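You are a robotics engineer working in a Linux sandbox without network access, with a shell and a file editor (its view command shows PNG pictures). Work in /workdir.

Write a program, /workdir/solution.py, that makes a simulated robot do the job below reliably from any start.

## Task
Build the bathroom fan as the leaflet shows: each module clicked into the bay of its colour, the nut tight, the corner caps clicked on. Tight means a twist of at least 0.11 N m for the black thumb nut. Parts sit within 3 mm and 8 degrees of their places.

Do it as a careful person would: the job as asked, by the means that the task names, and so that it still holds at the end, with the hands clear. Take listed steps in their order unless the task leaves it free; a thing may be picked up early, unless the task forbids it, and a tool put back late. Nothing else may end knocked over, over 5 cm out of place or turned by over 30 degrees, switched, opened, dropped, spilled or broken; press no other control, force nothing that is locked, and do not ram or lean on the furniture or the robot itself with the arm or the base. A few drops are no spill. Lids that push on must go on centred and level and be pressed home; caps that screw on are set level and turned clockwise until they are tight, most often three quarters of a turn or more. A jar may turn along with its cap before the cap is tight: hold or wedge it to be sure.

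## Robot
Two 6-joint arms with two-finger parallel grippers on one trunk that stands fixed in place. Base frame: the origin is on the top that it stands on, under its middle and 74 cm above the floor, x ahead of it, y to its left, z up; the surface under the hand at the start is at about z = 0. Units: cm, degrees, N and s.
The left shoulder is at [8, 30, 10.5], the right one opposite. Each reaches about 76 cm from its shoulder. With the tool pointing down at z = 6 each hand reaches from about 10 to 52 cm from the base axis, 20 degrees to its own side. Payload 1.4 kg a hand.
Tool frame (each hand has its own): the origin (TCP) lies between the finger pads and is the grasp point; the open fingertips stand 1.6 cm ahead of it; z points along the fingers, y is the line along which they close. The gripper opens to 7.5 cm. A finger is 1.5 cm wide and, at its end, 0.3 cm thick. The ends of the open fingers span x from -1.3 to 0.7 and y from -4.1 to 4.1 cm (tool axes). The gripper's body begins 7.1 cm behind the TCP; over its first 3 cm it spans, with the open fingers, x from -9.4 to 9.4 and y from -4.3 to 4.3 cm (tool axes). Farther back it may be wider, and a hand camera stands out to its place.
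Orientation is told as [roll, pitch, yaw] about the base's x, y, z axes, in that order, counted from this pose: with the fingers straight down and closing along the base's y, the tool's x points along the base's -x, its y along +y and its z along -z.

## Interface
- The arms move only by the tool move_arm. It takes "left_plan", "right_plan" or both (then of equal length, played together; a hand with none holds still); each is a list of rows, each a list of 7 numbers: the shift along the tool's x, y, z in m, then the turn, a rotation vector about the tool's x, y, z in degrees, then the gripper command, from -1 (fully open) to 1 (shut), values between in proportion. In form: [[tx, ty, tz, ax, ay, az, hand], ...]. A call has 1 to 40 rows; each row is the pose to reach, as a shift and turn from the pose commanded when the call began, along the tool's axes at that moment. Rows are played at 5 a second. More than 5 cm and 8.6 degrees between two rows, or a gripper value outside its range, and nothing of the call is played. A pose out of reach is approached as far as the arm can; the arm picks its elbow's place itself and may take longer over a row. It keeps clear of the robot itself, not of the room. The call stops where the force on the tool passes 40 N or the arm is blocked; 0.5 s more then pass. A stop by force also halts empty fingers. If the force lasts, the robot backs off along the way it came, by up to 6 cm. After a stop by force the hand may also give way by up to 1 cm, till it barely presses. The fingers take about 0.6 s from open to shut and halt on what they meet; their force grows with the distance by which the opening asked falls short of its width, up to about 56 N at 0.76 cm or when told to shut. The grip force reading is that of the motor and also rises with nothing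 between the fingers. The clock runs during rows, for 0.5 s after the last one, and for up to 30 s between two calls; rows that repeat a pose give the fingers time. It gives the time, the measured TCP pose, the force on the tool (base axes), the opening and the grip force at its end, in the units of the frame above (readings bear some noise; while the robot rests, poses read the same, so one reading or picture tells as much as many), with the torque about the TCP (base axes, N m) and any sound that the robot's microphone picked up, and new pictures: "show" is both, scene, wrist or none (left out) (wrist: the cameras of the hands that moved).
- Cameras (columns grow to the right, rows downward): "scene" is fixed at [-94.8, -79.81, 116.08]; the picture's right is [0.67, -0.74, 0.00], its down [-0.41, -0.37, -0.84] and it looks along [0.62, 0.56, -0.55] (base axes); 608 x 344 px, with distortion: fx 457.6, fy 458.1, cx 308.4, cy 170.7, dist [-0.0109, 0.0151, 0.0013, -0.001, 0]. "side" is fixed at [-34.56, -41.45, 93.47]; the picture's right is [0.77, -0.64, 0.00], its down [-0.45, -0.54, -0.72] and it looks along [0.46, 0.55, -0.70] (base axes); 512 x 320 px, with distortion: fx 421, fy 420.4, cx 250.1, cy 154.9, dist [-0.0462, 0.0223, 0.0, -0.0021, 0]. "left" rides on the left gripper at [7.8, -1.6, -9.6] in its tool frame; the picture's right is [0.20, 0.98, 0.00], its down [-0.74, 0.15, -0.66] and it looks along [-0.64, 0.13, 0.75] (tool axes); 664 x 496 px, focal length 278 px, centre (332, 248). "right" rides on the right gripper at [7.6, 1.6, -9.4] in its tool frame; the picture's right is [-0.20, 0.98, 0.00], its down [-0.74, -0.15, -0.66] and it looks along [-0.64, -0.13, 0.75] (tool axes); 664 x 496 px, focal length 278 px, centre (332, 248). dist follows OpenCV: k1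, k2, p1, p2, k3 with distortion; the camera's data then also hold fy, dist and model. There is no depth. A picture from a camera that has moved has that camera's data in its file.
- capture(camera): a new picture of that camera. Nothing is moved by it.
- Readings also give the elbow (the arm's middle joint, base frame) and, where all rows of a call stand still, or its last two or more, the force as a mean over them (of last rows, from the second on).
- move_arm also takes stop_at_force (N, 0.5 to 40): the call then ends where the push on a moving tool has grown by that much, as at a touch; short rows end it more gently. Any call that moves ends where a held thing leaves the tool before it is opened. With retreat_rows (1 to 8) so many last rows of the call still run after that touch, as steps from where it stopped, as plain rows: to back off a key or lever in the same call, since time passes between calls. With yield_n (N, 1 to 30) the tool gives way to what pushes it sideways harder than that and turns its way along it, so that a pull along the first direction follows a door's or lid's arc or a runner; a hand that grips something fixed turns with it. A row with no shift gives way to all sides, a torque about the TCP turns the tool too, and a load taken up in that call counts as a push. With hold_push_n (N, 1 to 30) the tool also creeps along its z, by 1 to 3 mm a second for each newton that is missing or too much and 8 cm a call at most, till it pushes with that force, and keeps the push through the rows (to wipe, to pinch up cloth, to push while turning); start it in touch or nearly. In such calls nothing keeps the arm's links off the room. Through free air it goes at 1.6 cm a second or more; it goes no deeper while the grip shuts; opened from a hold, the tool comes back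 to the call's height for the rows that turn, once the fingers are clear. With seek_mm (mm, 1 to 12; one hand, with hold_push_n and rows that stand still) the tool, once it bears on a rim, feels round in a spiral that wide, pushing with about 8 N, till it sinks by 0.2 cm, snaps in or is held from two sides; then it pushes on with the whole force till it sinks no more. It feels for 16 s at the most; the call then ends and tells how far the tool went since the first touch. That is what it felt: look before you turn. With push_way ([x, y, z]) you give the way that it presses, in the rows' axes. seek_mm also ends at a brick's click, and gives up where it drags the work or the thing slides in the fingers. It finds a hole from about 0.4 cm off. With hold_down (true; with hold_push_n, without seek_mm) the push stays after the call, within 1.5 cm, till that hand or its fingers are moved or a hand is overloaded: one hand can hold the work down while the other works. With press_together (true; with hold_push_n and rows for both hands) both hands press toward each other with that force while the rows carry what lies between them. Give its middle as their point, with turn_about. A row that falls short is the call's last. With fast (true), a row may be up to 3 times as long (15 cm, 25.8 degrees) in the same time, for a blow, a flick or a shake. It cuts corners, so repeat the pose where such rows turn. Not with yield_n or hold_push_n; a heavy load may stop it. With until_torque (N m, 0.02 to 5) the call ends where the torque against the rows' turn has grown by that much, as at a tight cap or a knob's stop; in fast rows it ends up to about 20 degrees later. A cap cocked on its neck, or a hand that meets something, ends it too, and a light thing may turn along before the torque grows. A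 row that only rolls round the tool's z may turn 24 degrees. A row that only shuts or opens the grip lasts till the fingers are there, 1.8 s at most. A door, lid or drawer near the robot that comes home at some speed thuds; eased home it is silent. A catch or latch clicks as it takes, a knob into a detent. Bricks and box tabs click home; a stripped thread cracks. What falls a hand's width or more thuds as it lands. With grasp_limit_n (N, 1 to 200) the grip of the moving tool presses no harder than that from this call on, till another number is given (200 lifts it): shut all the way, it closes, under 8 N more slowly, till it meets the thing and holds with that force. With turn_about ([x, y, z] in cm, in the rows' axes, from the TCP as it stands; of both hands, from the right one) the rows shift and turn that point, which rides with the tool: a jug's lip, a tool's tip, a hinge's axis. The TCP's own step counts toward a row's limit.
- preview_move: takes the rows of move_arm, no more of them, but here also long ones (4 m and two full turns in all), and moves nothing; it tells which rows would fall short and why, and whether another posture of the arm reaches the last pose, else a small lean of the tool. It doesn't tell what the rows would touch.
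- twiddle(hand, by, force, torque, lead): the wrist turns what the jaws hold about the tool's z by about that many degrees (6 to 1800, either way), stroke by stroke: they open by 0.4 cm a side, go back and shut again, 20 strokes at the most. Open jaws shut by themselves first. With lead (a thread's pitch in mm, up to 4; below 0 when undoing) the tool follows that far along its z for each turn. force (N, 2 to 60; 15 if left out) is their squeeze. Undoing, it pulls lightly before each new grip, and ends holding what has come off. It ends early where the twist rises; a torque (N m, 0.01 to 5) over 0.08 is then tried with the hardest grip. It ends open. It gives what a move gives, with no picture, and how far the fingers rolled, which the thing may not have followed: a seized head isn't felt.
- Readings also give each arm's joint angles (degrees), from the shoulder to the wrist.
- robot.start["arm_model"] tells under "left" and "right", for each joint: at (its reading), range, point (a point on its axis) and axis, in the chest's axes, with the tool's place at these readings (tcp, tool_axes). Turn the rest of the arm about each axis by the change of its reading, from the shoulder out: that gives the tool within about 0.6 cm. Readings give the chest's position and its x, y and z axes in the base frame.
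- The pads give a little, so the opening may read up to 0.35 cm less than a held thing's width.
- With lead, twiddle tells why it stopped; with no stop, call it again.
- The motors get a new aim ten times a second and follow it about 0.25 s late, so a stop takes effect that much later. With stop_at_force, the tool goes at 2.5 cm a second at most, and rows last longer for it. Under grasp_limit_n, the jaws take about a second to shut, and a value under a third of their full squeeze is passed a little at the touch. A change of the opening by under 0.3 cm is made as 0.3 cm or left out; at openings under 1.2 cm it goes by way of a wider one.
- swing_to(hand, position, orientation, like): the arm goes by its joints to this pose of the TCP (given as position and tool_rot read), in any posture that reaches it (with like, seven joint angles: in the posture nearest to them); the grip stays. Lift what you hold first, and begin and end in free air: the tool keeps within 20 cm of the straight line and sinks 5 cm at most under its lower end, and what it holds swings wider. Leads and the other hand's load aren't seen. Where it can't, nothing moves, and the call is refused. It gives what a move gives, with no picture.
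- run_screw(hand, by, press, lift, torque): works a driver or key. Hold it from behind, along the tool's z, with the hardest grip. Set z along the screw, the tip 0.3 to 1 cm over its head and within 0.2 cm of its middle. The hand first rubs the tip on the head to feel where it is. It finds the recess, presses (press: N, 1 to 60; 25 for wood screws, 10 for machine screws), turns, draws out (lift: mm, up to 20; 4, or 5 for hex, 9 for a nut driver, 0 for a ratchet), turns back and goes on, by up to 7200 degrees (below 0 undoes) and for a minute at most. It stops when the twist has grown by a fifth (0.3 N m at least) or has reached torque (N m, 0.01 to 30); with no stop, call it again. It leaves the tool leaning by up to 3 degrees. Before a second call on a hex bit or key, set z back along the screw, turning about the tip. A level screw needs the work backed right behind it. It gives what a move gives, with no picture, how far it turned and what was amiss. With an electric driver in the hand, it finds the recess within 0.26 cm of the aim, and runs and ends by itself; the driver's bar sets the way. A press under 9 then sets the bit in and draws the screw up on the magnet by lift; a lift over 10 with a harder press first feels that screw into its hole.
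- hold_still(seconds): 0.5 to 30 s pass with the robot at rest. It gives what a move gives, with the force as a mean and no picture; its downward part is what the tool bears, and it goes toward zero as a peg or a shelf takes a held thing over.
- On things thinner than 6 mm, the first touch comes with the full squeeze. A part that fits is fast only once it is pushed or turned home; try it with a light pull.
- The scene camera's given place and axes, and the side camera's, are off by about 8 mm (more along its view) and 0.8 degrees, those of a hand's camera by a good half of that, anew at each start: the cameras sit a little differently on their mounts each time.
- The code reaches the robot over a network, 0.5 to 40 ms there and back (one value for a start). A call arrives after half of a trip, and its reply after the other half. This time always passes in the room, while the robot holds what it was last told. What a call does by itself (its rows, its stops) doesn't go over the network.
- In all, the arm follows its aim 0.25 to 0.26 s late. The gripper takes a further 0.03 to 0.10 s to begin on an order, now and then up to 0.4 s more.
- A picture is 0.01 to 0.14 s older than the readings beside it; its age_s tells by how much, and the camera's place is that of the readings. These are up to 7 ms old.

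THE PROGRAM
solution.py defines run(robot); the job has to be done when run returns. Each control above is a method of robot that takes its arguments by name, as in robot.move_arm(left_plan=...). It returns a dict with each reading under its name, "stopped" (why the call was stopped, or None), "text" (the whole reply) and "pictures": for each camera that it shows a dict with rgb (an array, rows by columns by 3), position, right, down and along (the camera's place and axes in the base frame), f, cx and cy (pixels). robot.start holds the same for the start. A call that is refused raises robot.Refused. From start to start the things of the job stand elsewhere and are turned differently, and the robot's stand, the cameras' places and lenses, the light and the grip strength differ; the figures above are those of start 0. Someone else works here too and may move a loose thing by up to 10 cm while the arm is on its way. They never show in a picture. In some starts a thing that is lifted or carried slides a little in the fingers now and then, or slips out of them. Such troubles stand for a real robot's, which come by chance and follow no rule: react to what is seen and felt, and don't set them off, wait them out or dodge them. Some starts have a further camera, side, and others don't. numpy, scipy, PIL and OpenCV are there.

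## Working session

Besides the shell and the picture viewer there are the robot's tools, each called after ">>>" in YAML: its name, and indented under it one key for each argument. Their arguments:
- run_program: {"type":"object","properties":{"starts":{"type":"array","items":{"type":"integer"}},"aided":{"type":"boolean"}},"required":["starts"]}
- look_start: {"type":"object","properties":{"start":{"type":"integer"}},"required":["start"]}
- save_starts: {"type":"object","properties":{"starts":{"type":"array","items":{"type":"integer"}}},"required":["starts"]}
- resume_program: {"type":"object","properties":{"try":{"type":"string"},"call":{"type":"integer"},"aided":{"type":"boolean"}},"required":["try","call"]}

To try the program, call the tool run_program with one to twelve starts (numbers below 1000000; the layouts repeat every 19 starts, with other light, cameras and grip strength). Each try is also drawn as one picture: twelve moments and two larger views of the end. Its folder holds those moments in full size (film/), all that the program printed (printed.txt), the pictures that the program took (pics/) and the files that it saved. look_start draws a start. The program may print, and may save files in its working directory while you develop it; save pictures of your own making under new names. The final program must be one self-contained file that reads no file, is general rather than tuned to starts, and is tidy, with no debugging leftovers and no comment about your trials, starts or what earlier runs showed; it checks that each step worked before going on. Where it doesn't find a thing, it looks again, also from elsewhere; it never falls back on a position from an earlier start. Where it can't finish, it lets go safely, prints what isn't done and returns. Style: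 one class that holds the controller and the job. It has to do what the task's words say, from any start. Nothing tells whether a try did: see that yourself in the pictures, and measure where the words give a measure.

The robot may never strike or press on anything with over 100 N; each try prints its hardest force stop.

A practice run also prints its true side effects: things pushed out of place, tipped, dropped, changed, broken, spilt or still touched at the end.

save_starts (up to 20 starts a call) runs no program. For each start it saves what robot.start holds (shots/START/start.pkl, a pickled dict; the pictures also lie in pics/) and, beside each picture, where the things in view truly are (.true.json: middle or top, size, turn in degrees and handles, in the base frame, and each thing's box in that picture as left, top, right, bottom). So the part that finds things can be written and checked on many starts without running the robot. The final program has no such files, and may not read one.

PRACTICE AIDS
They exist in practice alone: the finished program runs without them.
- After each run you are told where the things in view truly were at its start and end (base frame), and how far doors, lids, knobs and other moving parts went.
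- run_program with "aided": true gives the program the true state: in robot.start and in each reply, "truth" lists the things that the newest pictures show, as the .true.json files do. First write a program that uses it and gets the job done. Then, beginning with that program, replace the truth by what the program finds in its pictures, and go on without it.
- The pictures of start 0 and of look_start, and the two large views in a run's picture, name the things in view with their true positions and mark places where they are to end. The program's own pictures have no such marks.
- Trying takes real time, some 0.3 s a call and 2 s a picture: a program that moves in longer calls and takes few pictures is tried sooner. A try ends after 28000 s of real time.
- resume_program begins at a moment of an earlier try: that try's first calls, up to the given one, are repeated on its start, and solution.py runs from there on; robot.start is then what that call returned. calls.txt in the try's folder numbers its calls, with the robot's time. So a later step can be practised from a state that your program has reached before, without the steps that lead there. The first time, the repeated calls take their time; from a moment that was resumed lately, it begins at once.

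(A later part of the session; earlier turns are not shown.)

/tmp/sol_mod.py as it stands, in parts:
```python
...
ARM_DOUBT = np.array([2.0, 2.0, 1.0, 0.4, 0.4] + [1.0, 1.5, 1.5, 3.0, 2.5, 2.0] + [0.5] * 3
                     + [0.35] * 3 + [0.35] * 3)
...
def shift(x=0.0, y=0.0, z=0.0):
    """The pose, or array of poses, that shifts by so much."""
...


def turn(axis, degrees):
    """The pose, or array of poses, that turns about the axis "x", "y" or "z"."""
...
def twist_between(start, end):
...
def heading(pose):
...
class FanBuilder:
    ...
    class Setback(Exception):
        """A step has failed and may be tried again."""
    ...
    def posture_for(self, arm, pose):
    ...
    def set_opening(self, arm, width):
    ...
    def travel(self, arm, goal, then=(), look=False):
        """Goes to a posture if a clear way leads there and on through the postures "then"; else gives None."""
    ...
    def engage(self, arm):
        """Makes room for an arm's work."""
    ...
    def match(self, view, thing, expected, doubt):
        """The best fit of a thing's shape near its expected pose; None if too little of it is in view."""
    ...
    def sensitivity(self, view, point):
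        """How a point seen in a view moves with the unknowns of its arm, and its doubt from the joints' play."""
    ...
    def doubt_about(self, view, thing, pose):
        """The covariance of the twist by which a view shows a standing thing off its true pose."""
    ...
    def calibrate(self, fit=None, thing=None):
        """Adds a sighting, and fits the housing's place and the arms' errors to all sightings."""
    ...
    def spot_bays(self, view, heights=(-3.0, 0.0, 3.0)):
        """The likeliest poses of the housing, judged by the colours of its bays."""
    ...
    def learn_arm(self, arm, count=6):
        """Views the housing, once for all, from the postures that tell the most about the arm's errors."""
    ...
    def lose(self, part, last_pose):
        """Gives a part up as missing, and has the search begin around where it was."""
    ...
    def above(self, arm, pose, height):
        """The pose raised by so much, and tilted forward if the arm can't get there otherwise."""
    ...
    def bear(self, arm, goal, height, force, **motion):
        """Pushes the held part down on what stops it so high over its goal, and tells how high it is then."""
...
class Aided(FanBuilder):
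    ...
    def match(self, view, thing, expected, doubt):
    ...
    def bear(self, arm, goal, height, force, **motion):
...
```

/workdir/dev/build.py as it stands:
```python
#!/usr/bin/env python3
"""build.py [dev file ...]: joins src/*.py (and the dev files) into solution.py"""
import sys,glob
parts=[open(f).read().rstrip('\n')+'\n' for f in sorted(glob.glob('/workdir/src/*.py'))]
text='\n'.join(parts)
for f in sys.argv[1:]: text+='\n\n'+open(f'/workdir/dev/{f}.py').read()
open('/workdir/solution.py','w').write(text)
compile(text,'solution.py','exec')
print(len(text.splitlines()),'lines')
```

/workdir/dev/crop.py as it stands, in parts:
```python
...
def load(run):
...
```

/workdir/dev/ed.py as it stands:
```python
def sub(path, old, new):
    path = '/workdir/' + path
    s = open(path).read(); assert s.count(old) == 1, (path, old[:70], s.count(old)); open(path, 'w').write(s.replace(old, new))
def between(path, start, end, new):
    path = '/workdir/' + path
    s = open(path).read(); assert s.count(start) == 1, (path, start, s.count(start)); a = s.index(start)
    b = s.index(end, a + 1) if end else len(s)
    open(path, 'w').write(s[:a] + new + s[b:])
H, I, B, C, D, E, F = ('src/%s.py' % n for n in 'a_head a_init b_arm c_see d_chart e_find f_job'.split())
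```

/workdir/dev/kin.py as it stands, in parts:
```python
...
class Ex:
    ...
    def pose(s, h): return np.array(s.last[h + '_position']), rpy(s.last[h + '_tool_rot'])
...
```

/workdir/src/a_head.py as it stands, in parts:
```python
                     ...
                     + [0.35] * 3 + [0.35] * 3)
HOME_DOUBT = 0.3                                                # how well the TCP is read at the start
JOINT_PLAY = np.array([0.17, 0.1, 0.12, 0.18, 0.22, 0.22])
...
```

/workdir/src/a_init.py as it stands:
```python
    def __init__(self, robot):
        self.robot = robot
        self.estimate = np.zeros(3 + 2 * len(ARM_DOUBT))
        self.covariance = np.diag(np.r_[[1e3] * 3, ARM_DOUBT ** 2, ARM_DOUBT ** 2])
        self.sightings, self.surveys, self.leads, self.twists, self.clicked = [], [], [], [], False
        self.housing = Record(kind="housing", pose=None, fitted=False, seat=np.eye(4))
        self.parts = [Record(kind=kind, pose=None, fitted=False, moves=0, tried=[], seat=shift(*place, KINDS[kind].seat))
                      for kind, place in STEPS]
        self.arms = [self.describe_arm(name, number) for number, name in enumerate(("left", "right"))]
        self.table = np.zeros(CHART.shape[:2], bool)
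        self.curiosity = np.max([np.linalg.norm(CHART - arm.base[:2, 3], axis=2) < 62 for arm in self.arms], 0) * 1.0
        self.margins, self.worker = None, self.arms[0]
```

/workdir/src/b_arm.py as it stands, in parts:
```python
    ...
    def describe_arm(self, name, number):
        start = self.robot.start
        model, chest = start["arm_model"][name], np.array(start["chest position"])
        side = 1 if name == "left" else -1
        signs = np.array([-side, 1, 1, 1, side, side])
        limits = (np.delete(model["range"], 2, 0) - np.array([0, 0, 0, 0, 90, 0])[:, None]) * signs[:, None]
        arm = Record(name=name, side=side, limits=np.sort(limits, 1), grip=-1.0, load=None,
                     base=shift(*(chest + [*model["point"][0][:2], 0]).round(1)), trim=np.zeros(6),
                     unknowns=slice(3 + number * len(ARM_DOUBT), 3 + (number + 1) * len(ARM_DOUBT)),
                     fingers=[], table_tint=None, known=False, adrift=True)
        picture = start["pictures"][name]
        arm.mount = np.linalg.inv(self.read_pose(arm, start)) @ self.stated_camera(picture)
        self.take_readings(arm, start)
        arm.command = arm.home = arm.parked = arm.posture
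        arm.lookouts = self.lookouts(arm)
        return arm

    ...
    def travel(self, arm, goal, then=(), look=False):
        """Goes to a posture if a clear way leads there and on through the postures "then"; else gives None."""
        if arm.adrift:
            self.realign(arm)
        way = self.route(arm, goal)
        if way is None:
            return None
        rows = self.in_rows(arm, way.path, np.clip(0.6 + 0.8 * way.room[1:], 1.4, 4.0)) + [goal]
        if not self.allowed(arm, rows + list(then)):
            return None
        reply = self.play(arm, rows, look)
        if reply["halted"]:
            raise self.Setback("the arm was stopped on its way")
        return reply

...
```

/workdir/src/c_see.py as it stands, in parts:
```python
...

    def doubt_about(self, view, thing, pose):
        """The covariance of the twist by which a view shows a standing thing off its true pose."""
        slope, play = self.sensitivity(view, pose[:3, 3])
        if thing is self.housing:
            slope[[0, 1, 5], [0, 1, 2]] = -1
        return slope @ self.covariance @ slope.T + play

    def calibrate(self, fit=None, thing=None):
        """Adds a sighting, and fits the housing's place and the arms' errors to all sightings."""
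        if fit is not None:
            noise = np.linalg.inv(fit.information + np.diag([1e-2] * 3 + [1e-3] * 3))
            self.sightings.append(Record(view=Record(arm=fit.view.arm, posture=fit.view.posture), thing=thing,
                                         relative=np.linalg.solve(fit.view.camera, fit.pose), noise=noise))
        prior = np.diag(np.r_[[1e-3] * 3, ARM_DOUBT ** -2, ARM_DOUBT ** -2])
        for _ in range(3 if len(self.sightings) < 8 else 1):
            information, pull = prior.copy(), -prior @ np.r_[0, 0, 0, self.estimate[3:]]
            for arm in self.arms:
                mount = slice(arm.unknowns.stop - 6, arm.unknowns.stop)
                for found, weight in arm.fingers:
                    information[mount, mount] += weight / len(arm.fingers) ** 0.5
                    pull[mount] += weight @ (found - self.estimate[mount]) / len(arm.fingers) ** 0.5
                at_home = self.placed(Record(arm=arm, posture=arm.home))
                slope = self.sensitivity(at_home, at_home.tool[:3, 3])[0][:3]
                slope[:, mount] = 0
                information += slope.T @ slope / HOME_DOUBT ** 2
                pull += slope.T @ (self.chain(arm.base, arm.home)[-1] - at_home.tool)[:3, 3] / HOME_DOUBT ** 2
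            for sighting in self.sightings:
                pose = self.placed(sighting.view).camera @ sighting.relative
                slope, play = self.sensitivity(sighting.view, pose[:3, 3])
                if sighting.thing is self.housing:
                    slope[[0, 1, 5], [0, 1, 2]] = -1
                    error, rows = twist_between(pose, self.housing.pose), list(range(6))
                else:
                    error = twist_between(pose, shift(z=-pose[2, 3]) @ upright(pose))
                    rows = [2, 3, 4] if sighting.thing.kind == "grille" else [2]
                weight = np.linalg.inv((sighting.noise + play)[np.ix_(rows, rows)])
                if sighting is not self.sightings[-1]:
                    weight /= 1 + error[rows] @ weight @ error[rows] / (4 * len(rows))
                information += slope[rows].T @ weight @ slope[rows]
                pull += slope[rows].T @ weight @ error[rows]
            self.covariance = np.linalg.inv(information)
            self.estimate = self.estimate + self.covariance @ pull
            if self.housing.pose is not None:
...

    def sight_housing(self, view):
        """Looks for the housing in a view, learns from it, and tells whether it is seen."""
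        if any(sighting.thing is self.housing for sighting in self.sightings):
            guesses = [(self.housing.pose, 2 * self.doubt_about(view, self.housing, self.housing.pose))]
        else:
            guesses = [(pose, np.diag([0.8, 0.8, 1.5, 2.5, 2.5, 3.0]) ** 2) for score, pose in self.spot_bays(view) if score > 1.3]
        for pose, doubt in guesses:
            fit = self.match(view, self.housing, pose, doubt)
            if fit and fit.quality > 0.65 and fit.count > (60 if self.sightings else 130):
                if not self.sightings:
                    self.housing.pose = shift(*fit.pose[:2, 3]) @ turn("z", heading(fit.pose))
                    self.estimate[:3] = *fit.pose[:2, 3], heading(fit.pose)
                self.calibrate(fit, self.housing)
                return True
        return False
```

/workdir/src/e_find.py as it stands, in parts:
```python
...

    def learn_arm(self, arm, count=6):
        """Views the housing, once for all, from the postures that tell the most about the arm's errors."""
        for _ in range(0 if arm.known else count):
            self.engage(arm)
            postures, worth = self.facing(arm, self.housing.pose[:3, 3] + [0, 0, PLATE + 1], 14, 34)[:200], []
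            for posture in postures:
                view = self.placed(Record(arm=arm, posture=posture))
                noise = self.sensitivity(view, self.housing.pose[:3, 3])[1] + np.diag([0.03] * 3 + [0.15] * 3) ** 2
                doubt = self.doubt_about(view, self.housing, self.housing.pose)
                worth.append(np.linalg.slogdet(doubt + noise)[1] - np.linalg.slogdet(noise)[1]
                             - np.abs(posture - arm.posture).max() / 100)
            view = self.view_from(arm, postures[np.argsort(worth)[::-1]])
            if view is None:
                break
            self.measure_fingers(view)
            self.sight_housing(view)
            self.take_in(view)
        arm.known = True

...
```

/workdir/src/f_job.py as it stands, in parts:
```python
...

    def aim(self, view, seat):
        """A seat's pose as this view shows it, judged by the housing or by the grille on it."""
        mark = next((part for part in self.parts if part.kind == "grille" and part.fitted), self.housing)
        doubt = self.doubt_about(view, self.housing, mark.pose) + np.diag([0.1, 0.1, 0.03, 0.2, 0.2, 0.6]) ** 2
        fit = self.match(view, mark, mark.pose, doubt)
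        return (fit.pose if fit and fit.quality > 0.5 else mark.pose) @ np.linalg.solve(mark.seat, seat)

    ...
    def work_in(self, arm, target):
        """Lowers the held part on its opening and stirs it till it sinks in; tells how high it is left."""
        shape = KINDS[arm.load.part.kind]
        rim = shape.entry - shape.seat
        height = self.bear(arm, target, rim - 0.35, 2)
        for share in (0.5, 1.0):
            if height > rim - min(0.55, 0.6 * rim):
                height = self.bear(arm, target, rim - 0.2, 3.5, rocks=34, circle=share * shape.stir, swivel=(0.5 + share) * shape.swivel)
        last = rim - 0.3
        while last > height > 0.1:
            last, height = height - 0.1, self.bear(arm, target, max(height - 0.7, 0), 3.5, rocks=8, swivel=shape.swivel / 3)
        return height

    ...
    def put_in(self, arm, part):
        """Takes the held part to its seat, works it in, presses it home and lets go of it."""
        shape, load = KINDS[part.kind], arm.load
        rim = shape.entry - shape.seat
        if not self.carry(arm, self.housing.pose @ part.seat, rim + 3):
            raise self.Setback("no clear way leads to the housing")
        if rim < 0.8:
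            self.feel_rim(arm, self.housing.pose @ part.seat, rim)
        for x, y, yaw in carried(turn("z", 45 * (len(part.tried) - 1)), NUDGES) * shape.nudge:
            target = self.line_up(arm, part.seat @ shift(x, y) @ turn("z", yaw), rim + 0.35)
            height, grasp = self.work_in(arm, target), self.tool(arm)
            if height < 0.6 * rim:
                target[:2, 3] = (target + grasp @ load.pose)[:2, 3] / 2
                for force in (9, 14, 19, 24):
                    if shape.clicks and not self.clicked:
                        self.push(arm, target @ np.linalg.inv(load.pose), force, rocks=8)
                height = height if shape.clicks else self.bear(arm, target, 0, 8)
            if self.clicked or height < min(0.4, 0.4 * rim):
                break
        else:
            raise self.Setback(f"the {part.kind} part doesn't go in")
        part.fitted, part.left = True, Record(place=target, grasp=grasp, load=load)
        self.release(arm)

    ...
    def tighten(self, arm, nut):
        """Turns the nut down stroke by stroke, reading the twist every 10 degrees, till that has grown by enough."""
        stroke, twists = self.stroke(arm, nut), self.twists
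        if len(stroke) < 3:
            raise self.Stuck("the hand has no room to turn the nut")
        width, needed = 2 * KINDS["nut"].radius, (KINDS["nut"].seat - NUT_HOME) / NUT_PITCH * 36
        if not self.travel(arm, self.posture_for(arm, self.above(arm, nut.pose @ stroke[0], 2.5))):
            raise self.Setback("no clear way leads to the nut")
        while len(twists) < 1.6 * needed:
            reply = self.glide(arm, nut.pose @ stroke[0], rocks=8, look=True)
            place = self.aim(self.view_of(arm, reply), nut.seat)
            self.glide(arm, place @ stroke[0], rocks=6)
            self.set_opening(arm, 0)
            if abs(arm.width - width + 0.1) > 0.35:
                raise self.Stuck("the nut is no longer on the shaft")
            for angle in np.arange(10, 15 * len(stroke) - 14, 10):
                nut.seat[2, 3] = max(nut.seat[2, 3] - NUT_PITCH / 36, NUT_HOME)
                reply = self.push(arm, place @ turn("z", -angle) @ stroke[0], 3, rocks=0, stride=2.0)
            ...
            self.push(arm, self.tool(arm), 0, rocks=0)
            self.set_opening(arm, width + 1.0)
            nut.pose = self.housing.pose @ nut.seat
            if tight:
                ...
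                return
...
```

```bash
cd /workdir; cat dev/spy.py | head -80; cat dev/aid.py; grep -n "aim\|housing q" runs/039_start125/dev.txt | sed -n 1,40p | cut -c1-170
```

```text
import pickle, time, traceback
np.set_printoptions(precision=2, suppress=True, linewidth=220)
NAMES = {'fan motor': 'motor', 'grey impeller': 'impeller', 'fan grille': 'grille', 'green timer module': 'green',
         'orange terminal block': 'orange', 'black capacitor': 'black', 'blue damp sensor': 'blue',
         'black thumb nut': 'nut', 'grey corner cap': 'cap', 'fan housing': 'housing'}


class Spy:
    def __init__(self, robot):
        self.robot, self.start, self.Refused, self.n = robot, robot.start, robot.Refused, 0
        self.log = [('start', {}, self.strip(robot.start))]
        self.truth, self.clock = robot.start.get('truth'), 0
        self.housing0 = (self.true('housing') or [None])[0]

    @staticmethod
    def strip(reply):
        out = dict(reply)
        out['pictures'] = {k: {a: b for a, b in p.items() if a != 'rgb'} for k, p in (reply.get('pictures') or {}).items()}
        return out

    def __getattr__(self, name):
        def call(**kw):
            self.n += 1
            try:
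                reply = getattr(self.robot, name)(**kw)
            except self.Refused as e:
                self.log.append((name, kw, str(e)))
                print('  #%d REFUSED %s %s' % (self.n, name, str(e)[:200]))
                raise
            self.log.append((name, kw, self.strip(reply)))
            self.clock = reply.get('clock', self.clock)
            if reply.get('truth'):
                self.truth = reply['truth']
                self.housing0 = self.housing0 or (self.true('housing') or [None])[0]
            extra = [l for l in reply['text'].splitlines() if not l.startswith(('clock', 'left_', 'right_', 'chest', 'picture', 'head pan', 'stops so far', 'left joints allow', 'right joints allow'))]
            if name not in ('capture', 'preview_move') and any(l.strip() for l in extra) and self.chatty(extra):
                print('  #%d %s: %s' % (self.n, name, ' | '.join(extra)[:400]))
            return reply
        return call

    def chatty(self, extra):
        return True

    def save(self):
        pickle.dump(self.log, open('log.pkl', 'wb'))

    def true(self, kind):
        return [t for t in self.truth or [] if NAMES.get(t['name']) == kind]
class Aided(FanBuilder):
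    def view_of(self, arm, reply):
        view = super().view_of(arm, reply)
        view.n = self.robot.n
        view.truth = reply.get('truth')
        jpg = cv2.imencode('.png', view.rgb.astype(np.uint8))[1]
        self.kept = getattr(self, 'kept', []) + [Record(**{**vars(view), 'image': None, 'rgb': None, 'png': jpg, 'load': view.load and Record(**vars(view.load)), 'survey': False})]
        return view

    def take_in(self, view):
        self.kept[-1].survey = True
        print('#%d survey %s' % (view.n, view.arm.name), view.posture.round(), 'cam', view.camera[:3, 3].round(), 'miss', [p.kind for p in self.parts if p.pose is None])
        super().take_in(view)

    def match(self, view, thing, expected, doubt):
        fit = super().match(view, thing, expected, doubt)
        if fit:
            tw = twist_between(expected, fit.pose)
            print('#%d %s q%.2f n%d off %s %s' % (view.n, thing.kind, fit.quality, fit.count, ' '.join('%.2f' % x for x in tw[:3]), ' '.join('%.1f' % x for x in tw[3:])))
        else:
            print('#%d %s q0.00 not in view' % (view.n, thing.kind))
        return fit

    def place_part(self, part, fit):
        new = part.pose is None
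        super().place_part(part, fit)
        t = self.robot.true(part.kind)
        if new and t and self.robot.housing0:
            h = self.robot.housing0
            p = shift(*h['centre'][:2]) @ turn('z', h['yaw']) @ np.linalg.inv(self.housing.pose) @ part.pose
            t = min(t, key=lambda t: np.linalg.norm(p[:2, 3] - t['centre'][:2]))
            fold = 360 / KINDS[part.kind].folds
            print('   FOUND %s q%.2f err' % (part.kind, fit.quality), p[:2, 3] - t['centre'][:2], 'z %.2f' % p[2, 3], 'yaw err %.1f' % ((heading(p) - t['yaw'] + fold / 2) % fold - fold / 2) if fold > 40 else '')

    def push(self, arm, pose, force, rocks=6, **kw):
        self.last_push = super().push(arm, pose, force, rocks, **kw)
        if kw.get('stride') == 2.0:
            print('#%d twist 0' % self.robot.n, self.last_push[arm.name + '_ft_torque'][2])
        if force >= 9:
            print('#%d   bear (press) F%d c0.0 Fz %.0f' % (self.robot.n, force, self.last_push[arm.name + '_force'][2]), twist_between(pose, self.tool(arm)))
        return self.last_push
    watch = False

    def bear(self, arm, goal, height, force, **motion):
        h = super().bear(arm, goal, height, force, **motion)
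        t = self.robot.true(arm.load.part.kind)
        t = min(t, key=lambda t: np.linalg.norm(goal[:3, 3] - t['centre'])) if t else None
        here = twist_between(np.eye(4), np.linalg.solve(goal, self.tool(arm) @ arm.load.pose))
        print('#%d   bear %s h%.2f F%d c%.1f -> Fz %.0f at' % (self.robot.n, arm.load.part.kind, height, force, motion.get('circle', 0), self.last_push[arm.name + '_force'][2]), here[:3], t and ('true h %.1f' % (t['foot_top_z'][0] - KINDS[arm.load.part.kind].seat), t['yaw'], t['tilt']))
        return h

    def approach(self, part, way):
        line = '#%d ===== pick %s %s cost %.1f tilt %.0f w %.1f t=%.0f' % (self.robot.n, part.kind, way.arm.name, way.cost, 180 - slant(way.grasp), way.opening, self.robot.clock)
        line += ' %s -> %s' % (part.pose[:2, 3], 'DRAG %s' % way.step if way.step is not None else 'ASIDE' if way.goal is None else way.goal[:3, 3])
        try:
            ok = True
            ok = super().approach(part, way)
        finally:
            print(line if ok else line.replace('===== pick', 'noway'))
        return ok

    def watch_load(self, arm, reply, *a):
        old = arm.load.pose
        view = super().watch_load(arm, reply, *a)
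        tw = twist_between(old, arm.load.pose)
        if not a and (np.abs(tw[:3]).max() > 0.1 or np.abs(tw[3:]).max() > 2):
            print('#%d SLIDE %s' % (view.n, arm.load.part.kind), tw)
        return view

    def feel_rim(self, arm, target, rim):
        old = arm.load.pose
        super().feel_rim(arm, target, rim)
        print('#%d   rim correction' % self.robot.n, twist_between(old, arm.load.pose)[:3])

    def dump(self, name='state.pkl'):
        d = {k: v for k, v in vars(self).items() if k != 'robot'}
        d['surveys'] = [Record(**{**vars(s), 'table': np.uint8(s.table), 'clear': None}) for s in self.surveys]
        pickle.dump(d, open(name, 'wb'))

    def note(self, *a):
        print('#%d' % self.robot.n, *a)
2:#10 housing q0.79 n260 off 0.00 0.28 -0.05 1.4 -1.8 -0.0
36:#13 housing q0.96 n213 off 0.06 -0.52 0.28 -0.9 -0.5 -0.2
62:#15 housing q0.74 n232 off -0.27 -0.13 0.25 -0.7 0.6 0.0
75:#18 housing q0.95 n258 off -0.25 0.14 -0.22 -0.0 0.2 0.2
92:#20 housing q0.89 n262 off 0.18 -0.36 0.07 -0.4 -0.4 0.0
97:#22 housing q0.91 n269 off 0.06 -0.05 -0.04 -0.1 -0.3 0.2
110:#24 housing q0.93 n308 off 0.17 -0.04 0.06 -0.2 0.0 0.2
141:#45 housing q0.80 n197 off 0.01 -0.03 -0.01 -0.1 -0.1 -0.1
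144:#46 housing q0.77 n182 off 0.03 0.02 -0.00 -0.1 -0.3 -0.1
157:#62 housing q0.91 n149 off -0.01 0.03 -0.01 -0.2 -0.3 -0.1
160:#63 housing q0.93 n176 off 0.03 0.07 0.00 -0.2 -0.3 -0.0
176:#84 housing q0.85 n195 off -0.02 0.06 -0.06 0.1 -0.0 -0.0
179:#85 housing q0.86 n190 off -0.04 0.05 -0.06 0.2 -0.1 0.0
183:#94 housing q0.85 n171 off -0.05 0.01 -0.05 0.1 -0.1 -0.0
203:#120 housing q0.91 n180 off -0.03 0.01 -0.03 0.1 -0.2 -0.1
223:#146 housing q0.91 n181 off -0.02 0.04 -0.04 0.1 -0.2 -0.1
243:#172 housing q0.88 n176 off -0.03 0.02 -0.04 0.1 -0.0 0.0
263:#198 housing q0.90 n180 off -0.02 0.04 -0.04 0.2 -0.1 -0.0
283:#224 housing q0.88 n176 off -0.02 0.01 -0.03 0.1 -0.1 -0.0
303:#250 housing q0.88 n174 off 0.01 0.03 -0.03 0.1 -0.2 -0.0
323:#276 housing q0.90 n180 off -0.02 0.00 -0.04 0.1 -0.2 -0.1
343:#302 housing q0.92 n183 off -0.01 -0.03 -0.05 0.1 -0.2 -0.1
363:#328 housing q0.91 n181 off -0.04 -0.00 -0.03 0.2 -0.1 -0.1
383:#354 housing q0.91 n181 off -0.03 0.02 -0.05 0.1 -0.1 -0.1
403:#380 housing q0.87 n172 off -0.04 -0.00 -0.02 0.1 -0.1 -0.1
415:#401 housing q0.70 n134 off 0.42 0.37 0.75 1.1 -0.6 -0.0
417:#404 housing q0.98 n211 off 0.13 0.07 -0.23 -0.2 -0.4 -0.1
419:#406 housing q0.74 n102 off -0.18 -0.14 -0.31 -0.1 0.4 -0.0
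421:#409 housing q0.86 n54 off 0.15 0.03 0.02 0.1 -0.2 0.2
423:#411 housing q0.93 n129 off 0.14 -0.00 0.02 0.3 0.1 -0.1
425:#413 housing q0.94 n186 off 0.04 0.01 0.09 -0.1 -0.2 0.4
442:#429 housing q0.76 n169 off -0.12 0.05 -0.05 0.4 0.1 0.1
445:#430 housing q0.80 n177 off -0.05 0.04 -0.10 0.4 0.2 -0.0
465:#454 housing q0.85 n128 off -0.07 0.03 -0.08 0.4 0.1 0.4
468:#455 housing q0.81 n118 off -0.19 0.14 -0.06 0.4 0.1 0.5
471:#456 housing q0.82 n119 off -0.11 0.08 -0.07 0.4 0.1 0.5
474:#457 housing q0.82 n120 off -0.12 0.08 -0.07 0.4 0.1 0.5
477:#458 housing q0.78 n115 off -0.10 0.09 -0.07 0.4 0.1 0.5
494:#479 housing q0.55 n32 off -0.11 0.14 -0.05 0.3 0.1 0.6
497:#480 housing q0.85 n39 off -0.11 0.12 -0.04 0.3 0.1 0.4
```

```bash
cd /workdir; cat > dev/st9.py <<'EOF'
"""st9.py RUNS: quality of the mark's match in line_up by held kind, and of sight_housing in surveys"""
import re,sys,glob,collections,numpy as np
q=collections.defaultdict(list); learn=[]
for run in sys.argv[1:]:
  for d in sorted(glob.glob(f'/workdir/runs/{run}_start*')):
    try: L=open(d+'/dev.txt').read().splitlines()
    except FileNotFoundError: continue
    kind=None; seq=collections.defaultdict(str)
    surveys={l.split()[0]:l.split()[2] for l in L if ' survey ' in l}
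    views=collections.defaultdict(list)
    for l in L:
        if '===== pick' in l: kind=l.split()[3]
        m=re.match(r'(#\d+) (housing|grille) q([\d.]+) (?:n(\d+))?',l)
        if m:
            if m[1] in surveys:
                if m[2]=='housing': views[m[1]].append((float(m[3]),int(m[4] or 0)))
            elif (m[2]=='housing' or kind=='cap'): q[kind].append((float(m[3]),d[-12:]))
    for n,v in views.items(): seq[surveys[n]]+='+' if any(a>0.65 and c>60 for a,c in v) else '-'
    learn.append(d[-8:]+':'+' '.join(k[0]+v for k,v in seq.items()))
for k,v in q.items():
    a=np.array([x[0] for x in v]); print(k,len(a),'<=0.5:',(a<=0.5).sum(),collections.Counter(x[1] for x in v if x[0]<=0.5).most_common(8))
print(' | '.join(learn))
EOF
python3 dev/st9.py 035 037 038 039
```

```text
motor 235 <=0.5: 85 [('039_start136', 85)]
impeller 99 <=0.5: 0 []
nut 650 <=0.5: 0 []
blue 101 <=0.5: 0 []
black 127 <=0.5: 0 []
orange 110 <=0.5: 3 [('039_start129', 3)]
green 107 <=0.5: 0 []
grille 104 <=0.5: 92 [('038_start119', 5), ('035_start110', 4), ('038_start122', 4), ('039_start130', 4), ('035_start105', 3), ('035_start111', 3), ('037_start106', 3), ('037_start108', 3)]
cap 418 <=0.5: 0 []
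start101:l+++++-+ | start102:l+-+++++ | start103:l+++++++ | start104:r-++++++++ | start105:l+++++++ | start106:l+++++++ r++++++ | start107:l+++++++ | start108:l-+++++++ | start109:l+++++++ | start110:l-+++++++ | start111:l-+++++++ | start113:l+++++++ | start101:l+++++-+ | start104:r-+-+++++++ | start106:l+++++++ r++++++ | start107:l+++++++ | start108:l+++++++ | start113:l+++++++ | start114:l+++++++ | start115:l+++++++ r++++++ | start116:l+++++++ | start117:l-+++++++ | start118:l+++++++ | start119:l+++++++ r++++++ | start120:l+--++++ | start121:l+++++++ | start122:l+--++++ | start123:r+++++++ | start124:l+++++++ | start125:l+++++++ r-+++++ | start125:l+++++++ r+++-++ | start126:l+++++++ | start127:l+++++++ | start128:l+++++++ | start129:l+++++++ | start130:l+++++++ | start131:l+++++++ | start132:l+++++++ | start133:l+++++++ | start134:l+++++++ r++++++ | start135:l+++++++ | start136:l-+------
```

```bash
cd /workdir; for r in 038_start120 038_start122 035_start101 035_start102; do echo $r; grep "housing q" runs/$r/dev.txt | head -9; done; grep -n "===== pick orange" -A22 runs/039_start129/dev.txt | cut -c1-150
```

```text
038_start120
#9 housing q0.72 n166 off -1.19 0.68 0.66 4.0 -3.0 9.8
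#11 housing q0.61 n183 off -0.57 0.08 -0.17 -0.5 2.4 0.3
#13 housing q0.65 n209 off -0.29 -0.20 -0.23 -0.3 1.2 0.0
#15 housing q0.67 n193 off -0.42 -0.12 -0.40 -0.7 1.5 0.3
#18 housing q0.74 n247 off -0.18 -0.01 -0.14 0.1 0.5 0.2
#20 housing q0.84 n256 off 0.25 0.04 0.09 -0.1 -0.4 -0.2
#22 housing q0.79 n246 off -0.09 -0.07 -0.08 -0.1 -0.1 0.1
#47 housing q0.76 n196 off 0.03 -0.03 -0.14 -0.3 -0.1 -0.2
#48 housing q0.75 n193 off -0.01 -0.03 -0.16 -0.2 -0.1 -0.2
038_start122
#9 housing q0.73 n151 off 0.37 0.32 -0.46 4.2 1.3 4.9
#11 housing q0.60 n168 off -0.42 -0.52 -0.17 -1.8 1.0 0.1
#13 housing q0.65 n205 off -0.28 -0.47 -0.37 -1.5 1.0 -0.3
#15 housing q0.77 n195 off -0.39 -0.08 -0.39 -1.2 1.4 0.6
#18 housing q0.76 n211 off -0.06 -0.10 -0.16 0.0 0.0 0.1
#20 housing q0.88 n300 off 0.62 -0.12 0.18 -0.3 -0.7 -0.0
#22 housing q0.85 n289 off 0.03 -0.10 -0.02 -0.1 0.2 -0.0
#46 housing q0.71 n188 off 0.10 0.12 -0.15 0.2 -0.0 -0.2
#47 housing q0.70 n175 off 0.13 0.10 -0.17 0.2 -0.1 -0.2
035_start101
#9 housing q0.74 n177 off -1.19 0.76 0.53 4.3 -3.0 9.7
#12 housing q0.75 n168 off -0.03 -0.12 -0.44 -0.4 1.5 0.2
#14 housing q0.86 n243 off 0.30 0.34 0.00 1.5 0.4 0.2
#18 housing q0.83 n252 off -0.07 -0.04 -0.18 -0.4 0.7 0.4
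#20 housing q0.86 n255 off -0.06 -0.09 0.06 -0.4 -0.1 0.1
#22 housing q0.65 n195 off -0.12 -0.07 -0.13 0.2 -0.2 -0.1
#24 housing q0.69 n223 off -0.11 -0.04 -0.03 -0.1 0.0 -0.1
#86 housing q0.64 n167 off -0.05 0.00 -0.09 -0.4 0.1 -0.0
#87 housing q0.55 n138 off -0.02 0.07 -0.10 -0.5 0.2 0.1
035_start102
#9 housing q0.74 n172 off -0.70 0.50 0.09 3.9 -1.5 10.0
#11 housing q0.65 n190 off -0.24 -0.20 -0.07 -1.2 1.2 0.3
#14 housing q0.93 n241 off 0.21 0.45 -0.04 1.8 0.7 0.4
#16 housing q0.89 n220 off 0.11 -0.06 -0.07 -0.5 -0.4 0.2
#18 housing q0.74 n256 off -0.31 0.05 -0.21 -0.4 1.0 0.3
#20 housing q0.88 n150 off 0.07 0.18 0.06 0.3 -0.1 0.4
#22 housing q0.82 n134 off -0.01 0.23 0.04 0.2 0.2 0.2
#47 housing q0.68 n172 off 0.09 -0.05 -0.10 0.1 -0.3 0.1
#48 housing q0.59 n142 off 0.11 -0.04 -0.09 0.1 -0.3 0.1
608:#457 ===== pick orange left cost 6.9 tilt 20 w 3.4 t=835 [44.24 -5.96] -> [20.53 24.96  7.4 ]
609-Setback: a pose is out of reach
610-#465 orange q0.98 n52 off 0.18 0.04 0.05 -0.1 0.0 -0.1
611:#462 ===== pick orange left cost 10.6 tilt 25 w 4.8 t=844 [45.05 -6.56] -> [20.53 24.96  7.4 ]
612-#468 orange q0.91 n48 off 0.14 0.04 0.13 -0.1 0.1 1.2
613-#469 orange q0.94 n50 off 0.01 0.07 0.01 -0.0 0.1 -0.6
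614-#470 orange q0.94 n50 off -0.01 -0.05 0.02 -0.0 0.1 0.4
615-#472 orange q0.90 n36 off 0.01 -0.01 -0.00 -0.0 0.1 0.3
616-#472 orange q0.90 n36 off 0.07 -0.00 -0.04 -0.0 0.0 0.3
617-#474 orange q0.91 n73 off -0.01 0.00 -0.01 0.0 0.2 -0.0
618-#474 orange q0.95 n76 off -0.03 -0.00 -0.01 -0.3 1.8 -0.3
619-#476   bear orange h0.15 F2 c0.0 -> Fz 5 at [0.16 0.27 0.17] ('true h 0.5', -91.0, 1)
620-#477   rim correction [ 0.25 -0.06 -0.43]
621-#478 orange q0.90 n73 off -0.00 -0.01 -0.06 0.0 0.0 -0.1
622-#478 orange q0.95 n76 off 0.14 -0.01 -0.14 -0.3 0.3 0.1
623-#478 housing q0.62 n89 off -0.05 0.10 -0.09 0.1 -0.1 -0.1
624-#479 orange q0.99 n80 off 0.01 -0.01 0.00 0.0 -0.0 -0.0
625-#479 orange q0.95 n76 off 0.17 0.00 -0.07 -0.4 -0.8 -0.3
626-#479 housing q0.66 n82 off -0.04 0.12 -0.09 0.1 0.0 -0.0
627-#480   bear orange h0.15 F2 c0.0 -> Fz 7 at [0.02 0.11 0.5 ] ('true h 0.5', -90.0, 1)
628-#481   bear orange h0.30 F3 c0.2 -> Fz 8 at [0.06 0.08 0.46] ('true h 0.5', -91.0, 1)
629-#482   bear orange h0.30 F3 c0.5 -> Fz 8 at [ 0.11 -0.1   0.46] ('true h 0.5', -90.0, 1)
630-#483 orange q0.93 n75 off 0.00 -0.00 -0.01 -0.1 0.0 0.1
631-#483 orange q0.94 n75 off 0.14 0.02 -0.08 -0.4 0.5 0.2
632-#483 housing q0.60 n81 off -0.06 0.11 -0.10 0.2 -0.0 -0.2
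633-#484 orange q0.98 n79 off 0.01 -0.00 0.00 -0.0 -0.0 -0.0
```

```bash
cd /workdir; grep "housing q" runs/039_start136/dev.txt | awk '{print $3}' | tr '\n' ' '; echo; sed -n 634,720p runs/039_start129/dev.txt | grep "housing\|bear\|Setback\|=====\|heard" | cut -c1-140
```

```text
q0.24 q0.21 q0.30 q0.80 q0.16 q0.12 q0.16 q0.16 q0.15 q0.20 q0.13 q0.13 q0.16 q0.16 q0.14 q0.12 q0.17 q0.16 q0.20 q0.15 q0.13 q0.11 q0.15 q0.13 q0.13 q0.18 q0.21 q0.17 q0.20 q0.22 q0.27 q0.24 q0.28 q0.35 q0.34 q0.16 q0.26 q0.16 q0.33 q0.25 q0.21 q0.26 q0.14 q0.10 q0.25 q0.28 q0.20 q0.23 q0.15 q0.13 q0.21 q0.13 q0.14 q0.18 q0.22 q0.28 q0.21 q0.31 q0.30 q0.32 q0.12 q0.20 q0.14 q0.12 q0.14 q0.14 q0.19 q0.18 q0.25 q0.22 q0.17 q0.16 q0.18 q0.16 q0.17 q0.15 q0.15 q0.22 q0.16 q0.17 q0.24 q0.24 q0.30 q0.27 q0.28 q0.14 q0.21 q0.23 q0.17 q0.22 q0.14 q0.28 q0.18 q0.16 q0.22 
#484 housing q0.60 n69 off -0.08 0.07 -0.09 0.1 0.1 -0.3
#485   bear orange h0.15 F2 c0.0 -> Fz 8 at [0.03 0.09 0.47] ('true h 0.5', -91.0, 1)
#486   bear orange h0.30 F3 c0.2 -> Fz 6 at [0.06 0.05 0.45] ('true h 0.5', -91.0, 1)
#487   bear orange h0.30 F3 c0.5 -> Fz 5 at [0.14 0.06 0.46] ('true h 0.5', -91.0, 1)
#488 housing q0.63 n102 off -0.05 0.08 -0.09 0.1 -0.1 -0.2
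#489 housing q0.60 n71 off -0.06 0.02 -0.11 0.0 0.0 -0.3
#490 housing q0.40 n48 off -0.49 -0.09 -0.27 -0.4 0.6 -0.9
#491   bear orange h0.15 F2 c0.0 -> Fz 7 at [0.04 0.14 0.45] ('true h 0.5', -91.0, 0)
#492   bear orange h0.30 F3 c0.2 -> Fz 5 at [-0.07 -0.19  0.35] ('true h 0.5', -90.0, 1)
#493   bear orange h0.30 F3 c0.5 -> Fz 4 at [-0.06 -0.23  0.35] ('true h 0.5', -90.0, 1)
#494 housing q0.60 n89 off -0.04 0.09 -0.10 0.1 0.0 -0.0
#495 housing q0.42 n49 off -0.41 -0.09 -0.34 0.1 0.5 -0.2
#496 housing q0.37 n44 off -0.47 -0.04 -0.29 -0.3 0.6 -0.6
#497   bear orange h0.15 F2 c0.0 -> Fz 2 at [0.11 0.22 0.1 ] ('true h 0.1', -90.0, 0)
#498   bear (press) F9 c0.0 Fz 10 [-0.09  0.09 -0.05  0.2   0.29 -0.31]
  #499 move_arm: heard: snap
#499   bear (press) F14 c0.0 Fz 14 [-0.16  0.16 -0.16  0.57  0.68 -0.04]
#502 ===== pick green left cost 0.9 tilt 0 w 3.4 t=974 [29.6  -4.51] -> [32.77 24.94  7.4 ]
#516   bear green h0.15 F2 c0.0 -> Fz 3 at [ 0.03 -0.05  0.35] ('true h 0.5', -89.0, 1)
#518 housing q0.98 n93 off 0.04 0.12 -0.06 0.0 -0.1 -0.3
#519 housing q0.97 n85 off 0.02 0.11 -0.09 -0.1 -0.1 -0.3
#520   bear green h0.15 F2 c0.0 -> Fz 3 at [-0.   -0.07  0.13] ('true h 0.1', -89.0, 1)
#521   bear green h0.00 F3 c0.0 -> Fz 5 at [-0.08 -0.03  0.12] ('true h 0.1', -89.0, 1)
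#522   bear (press) F9 c0.0 Fz 10 [-0.04 -0.02  0.04  0.07  0.32 -0.26]
  #523 move_arm: heard: snap
#523   bear (press) F14 c0.0 Fz 14 [-0.09 -0.05 -0.07 -0.03  0.23 -0.26]
#526 ===== pick grille left cost 0.3 tilt 0 w 5.5 t=1024 [34.66 46.83] -> [26.65 24.95  7.6 ]
#539 housing q1.00 n23 off -0.22 -0.00 -0.01 0.0 0.2 -0.3
#540 housing q0.00 not in view
#541 housing q1.00 n22 off -0.23 -0.00 -0.01 0.0 0.2 -0.3
#542 housing q0.00 not in view
#543 housing q0.00 not in view
#544   bear grille h1.05 F2 c0.0 -> Fz 2 at [0.11 0.14 1.19] ('true h 1.4', -90.0, 0)
#545   bear grille h1.20 F3 c0.2 -> Fz 1 at [-0.08  0.11  0.84] ('true h 1.0', -90.0, 1)
#546   bear grille h0.14 F3 c0.0 -> Fz -2 at [-0.09  0.11 -0.15] ('true h 0.0', -90.0, 0)
#547   bear grille h0.00 F8 c0.0 -> Fz 6 at [ 0.02  0.07 -0.23] ('true h 0.0', -90.0, 0)
#550 ===== pick cap left cost 3.9 tilt 5 w 3.2 t=1082 [22.76  2.1 ] -> [20.06 31.54  9.8 ]
```

```bash
cd /workdir; python3 - <<'EOF'
import pickle,glob,numpy as np
log=pickle.load(open('runs/039_start136/log.pkl','rb'))
for n in (10,12,14): print(n,{k:v.get('age_s') for k,v in log[n][2]['pictures'].items()}, log[n][2]['clock'], len(log[n][1]['left_plan']))
print(np.round(log[12][1]['left_plan'],3)[-5:]); print(log[12][2]['text'][-700:])
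ages=[]
for f in glob.glob('runs/039_*/log.pkl'):
    for name,kw,r in pickle.load(open(f,'rb')):
        if isinstance(r,dict): ages+=[p.get('age_s') for p in r['pictures'].values() if p.get('age_s') is not None]
print(len(ages),np.percentile(ages,[0,10,50,90,99,100]))
EOF
ls runs/039_start136/pics | sed -n 13,22p
```

```text
10 {'left': 0.038} 12.5 14
12 {'left': 0.022} 17.0 12
14 {'left': 0.041} 25.4 11
[[-2.1000e-02 -1.8300e-01 -4.3000e-02  2.5161e+01  5.4870e+00  1.8430e+00
  -1.0000e+00]
 [-1.3000e-02 -2.0300e-01 -5.6000e-02  2.8021e+01  7.0200e+00  2.1520e+00
  -1.0000e+00]
 [-3.0000e-03 -2.2000e-01 -7.1000e-02  3.0809e+01  8.7610e+00  2.4830e+00
  -1.0000e+00]
 [ 9.0000e-03 -2.3600e-01 -8.8000e-02  3.3513e+01  1.0722e+01  2.8390e+00
  -1.0000e+00]
 [ 9.0000e-03 -2.3600e-01 -8.8000e-02  3.3513e+01  1.0722e+01  2.8390e+00
  -1.0000e+00]]
_tool_rot: [-24.8, -23.8, -6.2]
left_force: [1.6, 2.7, -2.5]
left_ft_torque: [0.06, 0.04, -0.08]
left_width: 7.49
left_grip_force: 0.1
left_joint angles: [45.9, -35.3, 0.0, 99.0, 82.8, 84.9, 35.9]
left_elbow: [-3.21, 39.51, 31.99]
right_position: [28.34, -25.27, 30.95]
right_tool_rot: [0.1, -38.8, 11.3]
right_force: [0.3, 0.3, 1.3]
right_ft_torque: [-0.01, 0.05, -0.03]
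right_width: 7.49
right_grip_force: 0.1
right_joint angles: [12.2, -20.5, 0.0, 81.3, 80.4, 90.5, 0.7]
right_elbow: [-1.09, -31.5, 35.19]
left joints allow a turn about the tool's z of: [190.0, -80.0]
chest position: [0.02, 0.01, 10.49]
chest axes: [[1.0, 0.0, 0.0], [0.0, 1.0, 0.0], [0.0, 0.0, 1.0]]
head pan, tilt: [27.0, 54.7]
1722 [0.015 0.024 0.045 0.125 0.14  0.142]
011_left.json
011_left.png
014_left.json
014_left.png
017_left.json
017_left.png
020_left.json
020_left.png
023_left.json
023_left.png
```

```bash
cd /workdir/dev; cp -r ../src ../src_039; python3 - <<'EOF'
from ed import *
sub(B,"1.4, 4.0)) + [goal]\n","1.4, 4.0)) + [goal] * (3 if look else 1)\n")
sub(B,"fingers=[], table_tint=None, known=False, adrift=True)","fingers=[], table_tint=None, known=False, sights=0, adrift=True)")
sub(I,'''        self.estimate = np.zeros(3 + 2 * len(ARM_DOUBT))
        self.covariance = np.diag(np.r_[[1e3] * 3, ARM_DOUBT ** 2, ARM_DOUBT ** 2])
''','''        self.estimate, self.covariance = np.zeros(len(PRIOR_DOUBT)), np.diag(PRIOR_DOUBT ** 2)
''')
sub(H,'''HOME_DOUBT = 0.3 ''','''PRIOR_DOUBT = np.r_[[30.0] * 3, ARM_DOUBT, ARM_DOUBT]           # the housing's place and heading, and both arms
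HOME_DOUBT = 0.3 ''')
sub(C,'''            self.sightings.append(Record(view=Record(arm=fit.view.arm, posture=fit.view.posture), thing=thing,
                                         relative=np.linalg.solve(fit.view.camera, fit.pose), noise=noise))
        prior = np.diag(np.r_[[1e-3] * 3, ARM_DOUBT ** -2, ARM_DOUBT ** -2])
''','''            self.sightings.append(Record(view=Record(arm=fit.view.arm, posture=fit.view.posture), kind=thing.kind,
                                         seat=thing.seat if thing is self.mark() else None,
                                         relative=np.linalg.solve(fit.view.camera, fit.pose), noise=noise))
        prior = np.diag(PRIOR_DOUBT ** -2)
''')
sub(C,'''                if sighting.thing is self.housing:
                    slope[[0, 1, 5], [0, 1, 2]] = -1
                    error, rows = twist_between(pose, self.housing.pose), list(range(6))
''','''                if sighting.seat is not None:
                    slope[[0, 1, 5], [0, 1, 2]] = -1
                    error, rows = twist_between(pose, self.housing.pose @ sighting.seat), list(range(6))
''')
sub(C,'sighting.thing.kind == "grille"','sighting.kind == "grille"')
sub(C,'''    def doubt_about(self, view, thing, pose):
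        """The covariance of the twist by which a view shows a standing thing off its true pose."""
        slope, play = self.sensitivity(view, pose[:3, 3])
        if thing is self.housing:
            slope[[0, 1, 5], [0, 1, 2]] = -1
        return slope @ self.covariance @ slope.T + play
''','''    def mark(self):
        """What the housing's place is judged by: the housing itself, or the grille once that covers it."""
        return next((part for part in self.parts if part.kind == "grille" and part.fitted), self.housing)

    def doubt_about_mark(self, view):
        """The covariance of the twist by which a view shows the mark off its believed pose."""
        slope, play = self.sensitivity(view, self.mark().pose[:3, 3])
        slope[[0, 1, 5], [0, 1, 2]] = -1
        return slope @ self.covariance @ slope.T + play
''')
s=open(C).read(); i=s.index("    def sight_housing(self, view):")
s=s[:i]+'''    def begin_anew(self, pose):
        """Takes the housing to be at that pose, and forgets all that was learned while it was believed elsewhere."""
        self.housing.pose = shift(*pose[:2, 3]) @ turn("z", heading(pose))
        self.estimate[:3] = *pose[:2, 3], heading(pose)
        if self.sightings:
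            self.sightings, self.leads = [], []
            self.surveys = [survey for survey in self.surveys if survey.arm is None or survey.posture is survey.arm.home]
            for arm in self.arms:
                arm.known, arm.sights = False, 0
            for part in self.parts:
                if part.pose is not None and not part.fitted:
                    self.lose(part, part.pose)

    def sight_housing(self, view):
        """Looks for the housing where it is expected, else all over the view; learns from it and tells whether it is seen."""
        mark = self.mark()
        fit = self.match(view, mark, mark.pose, 2 * self.doubt_about_mark(view)) if self.sightings else None
        if (fit is None or fit.quality < 0.45) and mark is self.housing:
            doubt = np.diag([0.8, 0.8, 1.5, 2.5, 2.5, 3.0]) ** 2
            fits = (self.match(view, mark, pose, doubt) for score, pose in self.spot_bays(view) if score > 1.3)
            fit = next((fit for fit in fits if fit and fit.quality > 0.65 and fit.count > 130), None)
            if fit:
                self.begin_anew(fit.pose)
        if fit is None or fit.quality <= 0.65 or fit.count <= 60:
            return False
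        self.calibrate(fit, mark)
        view.arm.sights += 1
        return True
'''
open(C,'w').write(s)
sub(E,'''    def learn_arm(self, arm, count=6):
        """Views the housing, once for all, from the postures that tell the most about the arm's errors."""
        for _ in range(0 if arm.known else count):
            self.engage(arm)
''','''    def learn_arm(self, arm):
        """Views the housing from the postures that tell the most about the arm's errors, unless these are known."""
        for attempt in range(14):
            if arm.known or arm.sights + attempt / 3 >= 8:
                break
            self.engage(arm)
''')
sub(E,'''                noise = self.sensitivity(view, self.housing.pose[:3, 3])[1] + np.diag([0.03] * 3 + [0.15] * 3) ** 2
                doubt = self.doubt_about(view, self.housing, self.housing.pose)
                worth.append(np.linalg.slogdet(doubt + noise)[1] - np.linalg.slogdet(noise)[1]
''','''                noise = self.sensitivity(view, self.mark().pose[:3, 3])[1] + np.diag([0.03] * 3 + [0.15] * 3) ** 2
                worth.append(np.linalg.slogdet(self.doubt_about_mark(view) + noise)[1] - np.linalg.slogdet(noise)[1]
''')
sub(F,'''    def aim(self, view, seat):
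        """A seat's pose as this view shows it, judged by the housing or by the grille on it."""
        mark = next((part for part in self.parts if part.kind == "grille" and part.fitted), self.housing)
        doubt = self.doubt_about(view, self.housing, mark.pose) + np.diag([0.1, 0.1, 0.03, 0.2, 0.2, 0.6]) ** 2
        fit = self.match(view, mark, mark.pose, doubt)
''','''    def misfit(self, arm, trouble):
        """A setback after which the arm has to view the housing anew."""
        arm.known, arm.sights = False, 0
        return self.Setback(trouble)

    def aim(self, view, seat):
        """A seat's pose as this view shows it."""
        mark = self.mark()
        fit = self.match(view, mark, mark.pose, self.doubt_about_mark(view) + np.diag([0.1, 0.1, 0.03, 0.2, 0.2, 0.6]) ** 2)
        if fit and fit.share > 0.2 and fit.quality < 0.3:
            raise self.misfit(view.arm, "the housing isn't where it was")
''')
sub(F,'''        height = self.bear(arm, target, rim - 0.35, 2)
        for share''','''        height = self.bear(arm, target, rim - 0.35, 2)
        if height > rim + 1:
            raise self.misfit(arm, f"the {arm.load.part.kind} part meets something above its opening")
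        for share''')
sub(F,'''raise self.Setback(f"the {part.kind} part doesn't go in")''','''raise self.misfit(arm, f"the {part.kind} part doesn't go in")''')
sub(F,'''        stroke, twists = self.stroke(arm, nut), self.twists
''','''        self.learn_arm(arm)
        stroke, twists = self.stroke(arm, nut), self.twists
''')
sub(F,'''        if not self.travel(arm, self.posture_for(arm, self.above(arm, nut.pose @ stroke[0], 2.5))):''','''        self.set_opening(arm, width + 1.0)
        if not self.travel(arm, self.posture_for(arm, self.above(arm, nut.pose @ stroke[0], 2.5))):''')
EOF
grep -n "doubt_about(\|\.thing" ../src/*.py *.py | head -20; cat go.sh; cat v4.py | head -40
```

```text
../src/c_see.py:392:        if any(sighting.thing is self.housing for sighting in self.sightings):
../src/c_see.py:393:            guesses = [(self.housing.pose, 2 * self.doubt_about(view, self.housing, self.housing.pose))]
../src/e_find.py:139:                doubt = self.doubt_about(view, self.housing, self.housing.pose)
../src/f_job.py:305:        doubt = self.doubt_about(view, self.housing, mark.pose) + np.diag([0.1, 0.1, 0.03, 0.2, 0.2, 0.6]) ** 2
c2.py:14:            f=b.match(v,b.housing,b.housing.pose,np.diag([1.5,1.5,1.5,3,3,3.])**2); sd=np.sqrt(np.diag(b.doubt_about(v,b.housing,b.housing.pose)))
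c3.py:7:        if sum(s.view.arm is a and s.thing is b.housing for s in b.sightings)>3: E.append(np.r_[a.side,b.estimate[a.unknowns]])
c4.py:16:            f=b.match(v,b.housing,b.housing.pose,2*b.doubt_about(v,b.housing,b.housing.pose))
ds.py:16:            v.things=[(NAMES[t['name']],to@shift(*t['centre'][:2],t['foot_top_z'][0])@turn('z',t['yaw'])) for t in v.truth or lay if t['name'] in NAMES]
ex7.py:14:            f1 = b.match(view, b.housing, b.housing.pose, 2 * b.doubt_about(view, b.housing, b.housing.pose))
st1.py:7:    for kind,pose in v.things:
st2.py:9:    for kind,pose in v.things:
st2.py:15:        near=[(np.linalg.norm(l.pose[:2,3]-p[:2,3])-(7 if k=='grille' else 3 if k=='impeller' else 0),k) for k,p in v.things if k!='housing' and p[2,3]<.5]
st3.py:14:        d,k,i=min([(np.linalg.norm(pose[:2,3]-p[:2,3])-(7 if k=='grille' and l.kind!=k else 3 if k=='impeller' and l.kind!=k else 0)-(k==l.kind),k,i) for i,(k,p) in enumerate(v.things) if k!='housing' and p[2,3]<.5],default=(9,'',0))
st3.py:18:    for i,(k,p) in enumerate(v.things):
st5.py:5:    for k,p in v.things:
#!/bin/bash
cd /workdir; python3 dev/build.py spy aid main "$@"
from v1 import *
def ready(b,v):
    v.rgb=cv2.imdecode(v.png,1).astype(np.float32); v.image=b.vivid(v.rgb); return b.placed(v)
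def around(b,v,size=330,gamma=0.6,pts=None,half=3.0):
    px=b.pixels(v,carried(v.tool,np.array([[0,0,1.5]])))[0]; h=half*v.f/14; k=size/2/h
    M=np.array([[-k,0,size/2+k*px[0]],[0,-k,size/2+k*px[1]]])
    im=cv2.warpAffine((255*(v.rgb[...,::-1]/255.)**gamma).astype(np.uint8),M,(size,size),flags=cv2.INTER_CUBIC)
    if pts is not None:
        for p in b.pixels(v,pts)@M[:,:2].T+M[:,2]: cv2.circle(im,tuple(np.round(p*8).astype(int)),6,(0,0,255),-1,cv2.LINE_AA,3)
    cv2.putText(im,str(v.n),(3,14),0,0.5,(0,0,255),1)
    return im
if __name__=='__main__':
    b=state(m,sys.argv[1]); lo,hi=map(int,sys.argv[2:4]); ims=[]
    for v in b.kept:
        if lo<=v.n<=hi:
            ready(b,v); pts=None
            if v.load:
                pose=v.tool@v.load.pose
                e,_=b.visible_edges(v,v.load.part,pose,b.screens(v,v.load.part)); pts=carried(pose,e[:,:3])
            ims.append(around(b,v,pts=pts,half=float(sys.argv[4]) if len(sys.argv)>4 else 3.0))
    mont(ims[:12],'/workdir/viz/m.png',4)Traceback (most recent call last):
  File "<stdin>", line 42, in <module>
FileNotFoundError: [Errno 2] No such file or directory: 'src/c_see.py'
```

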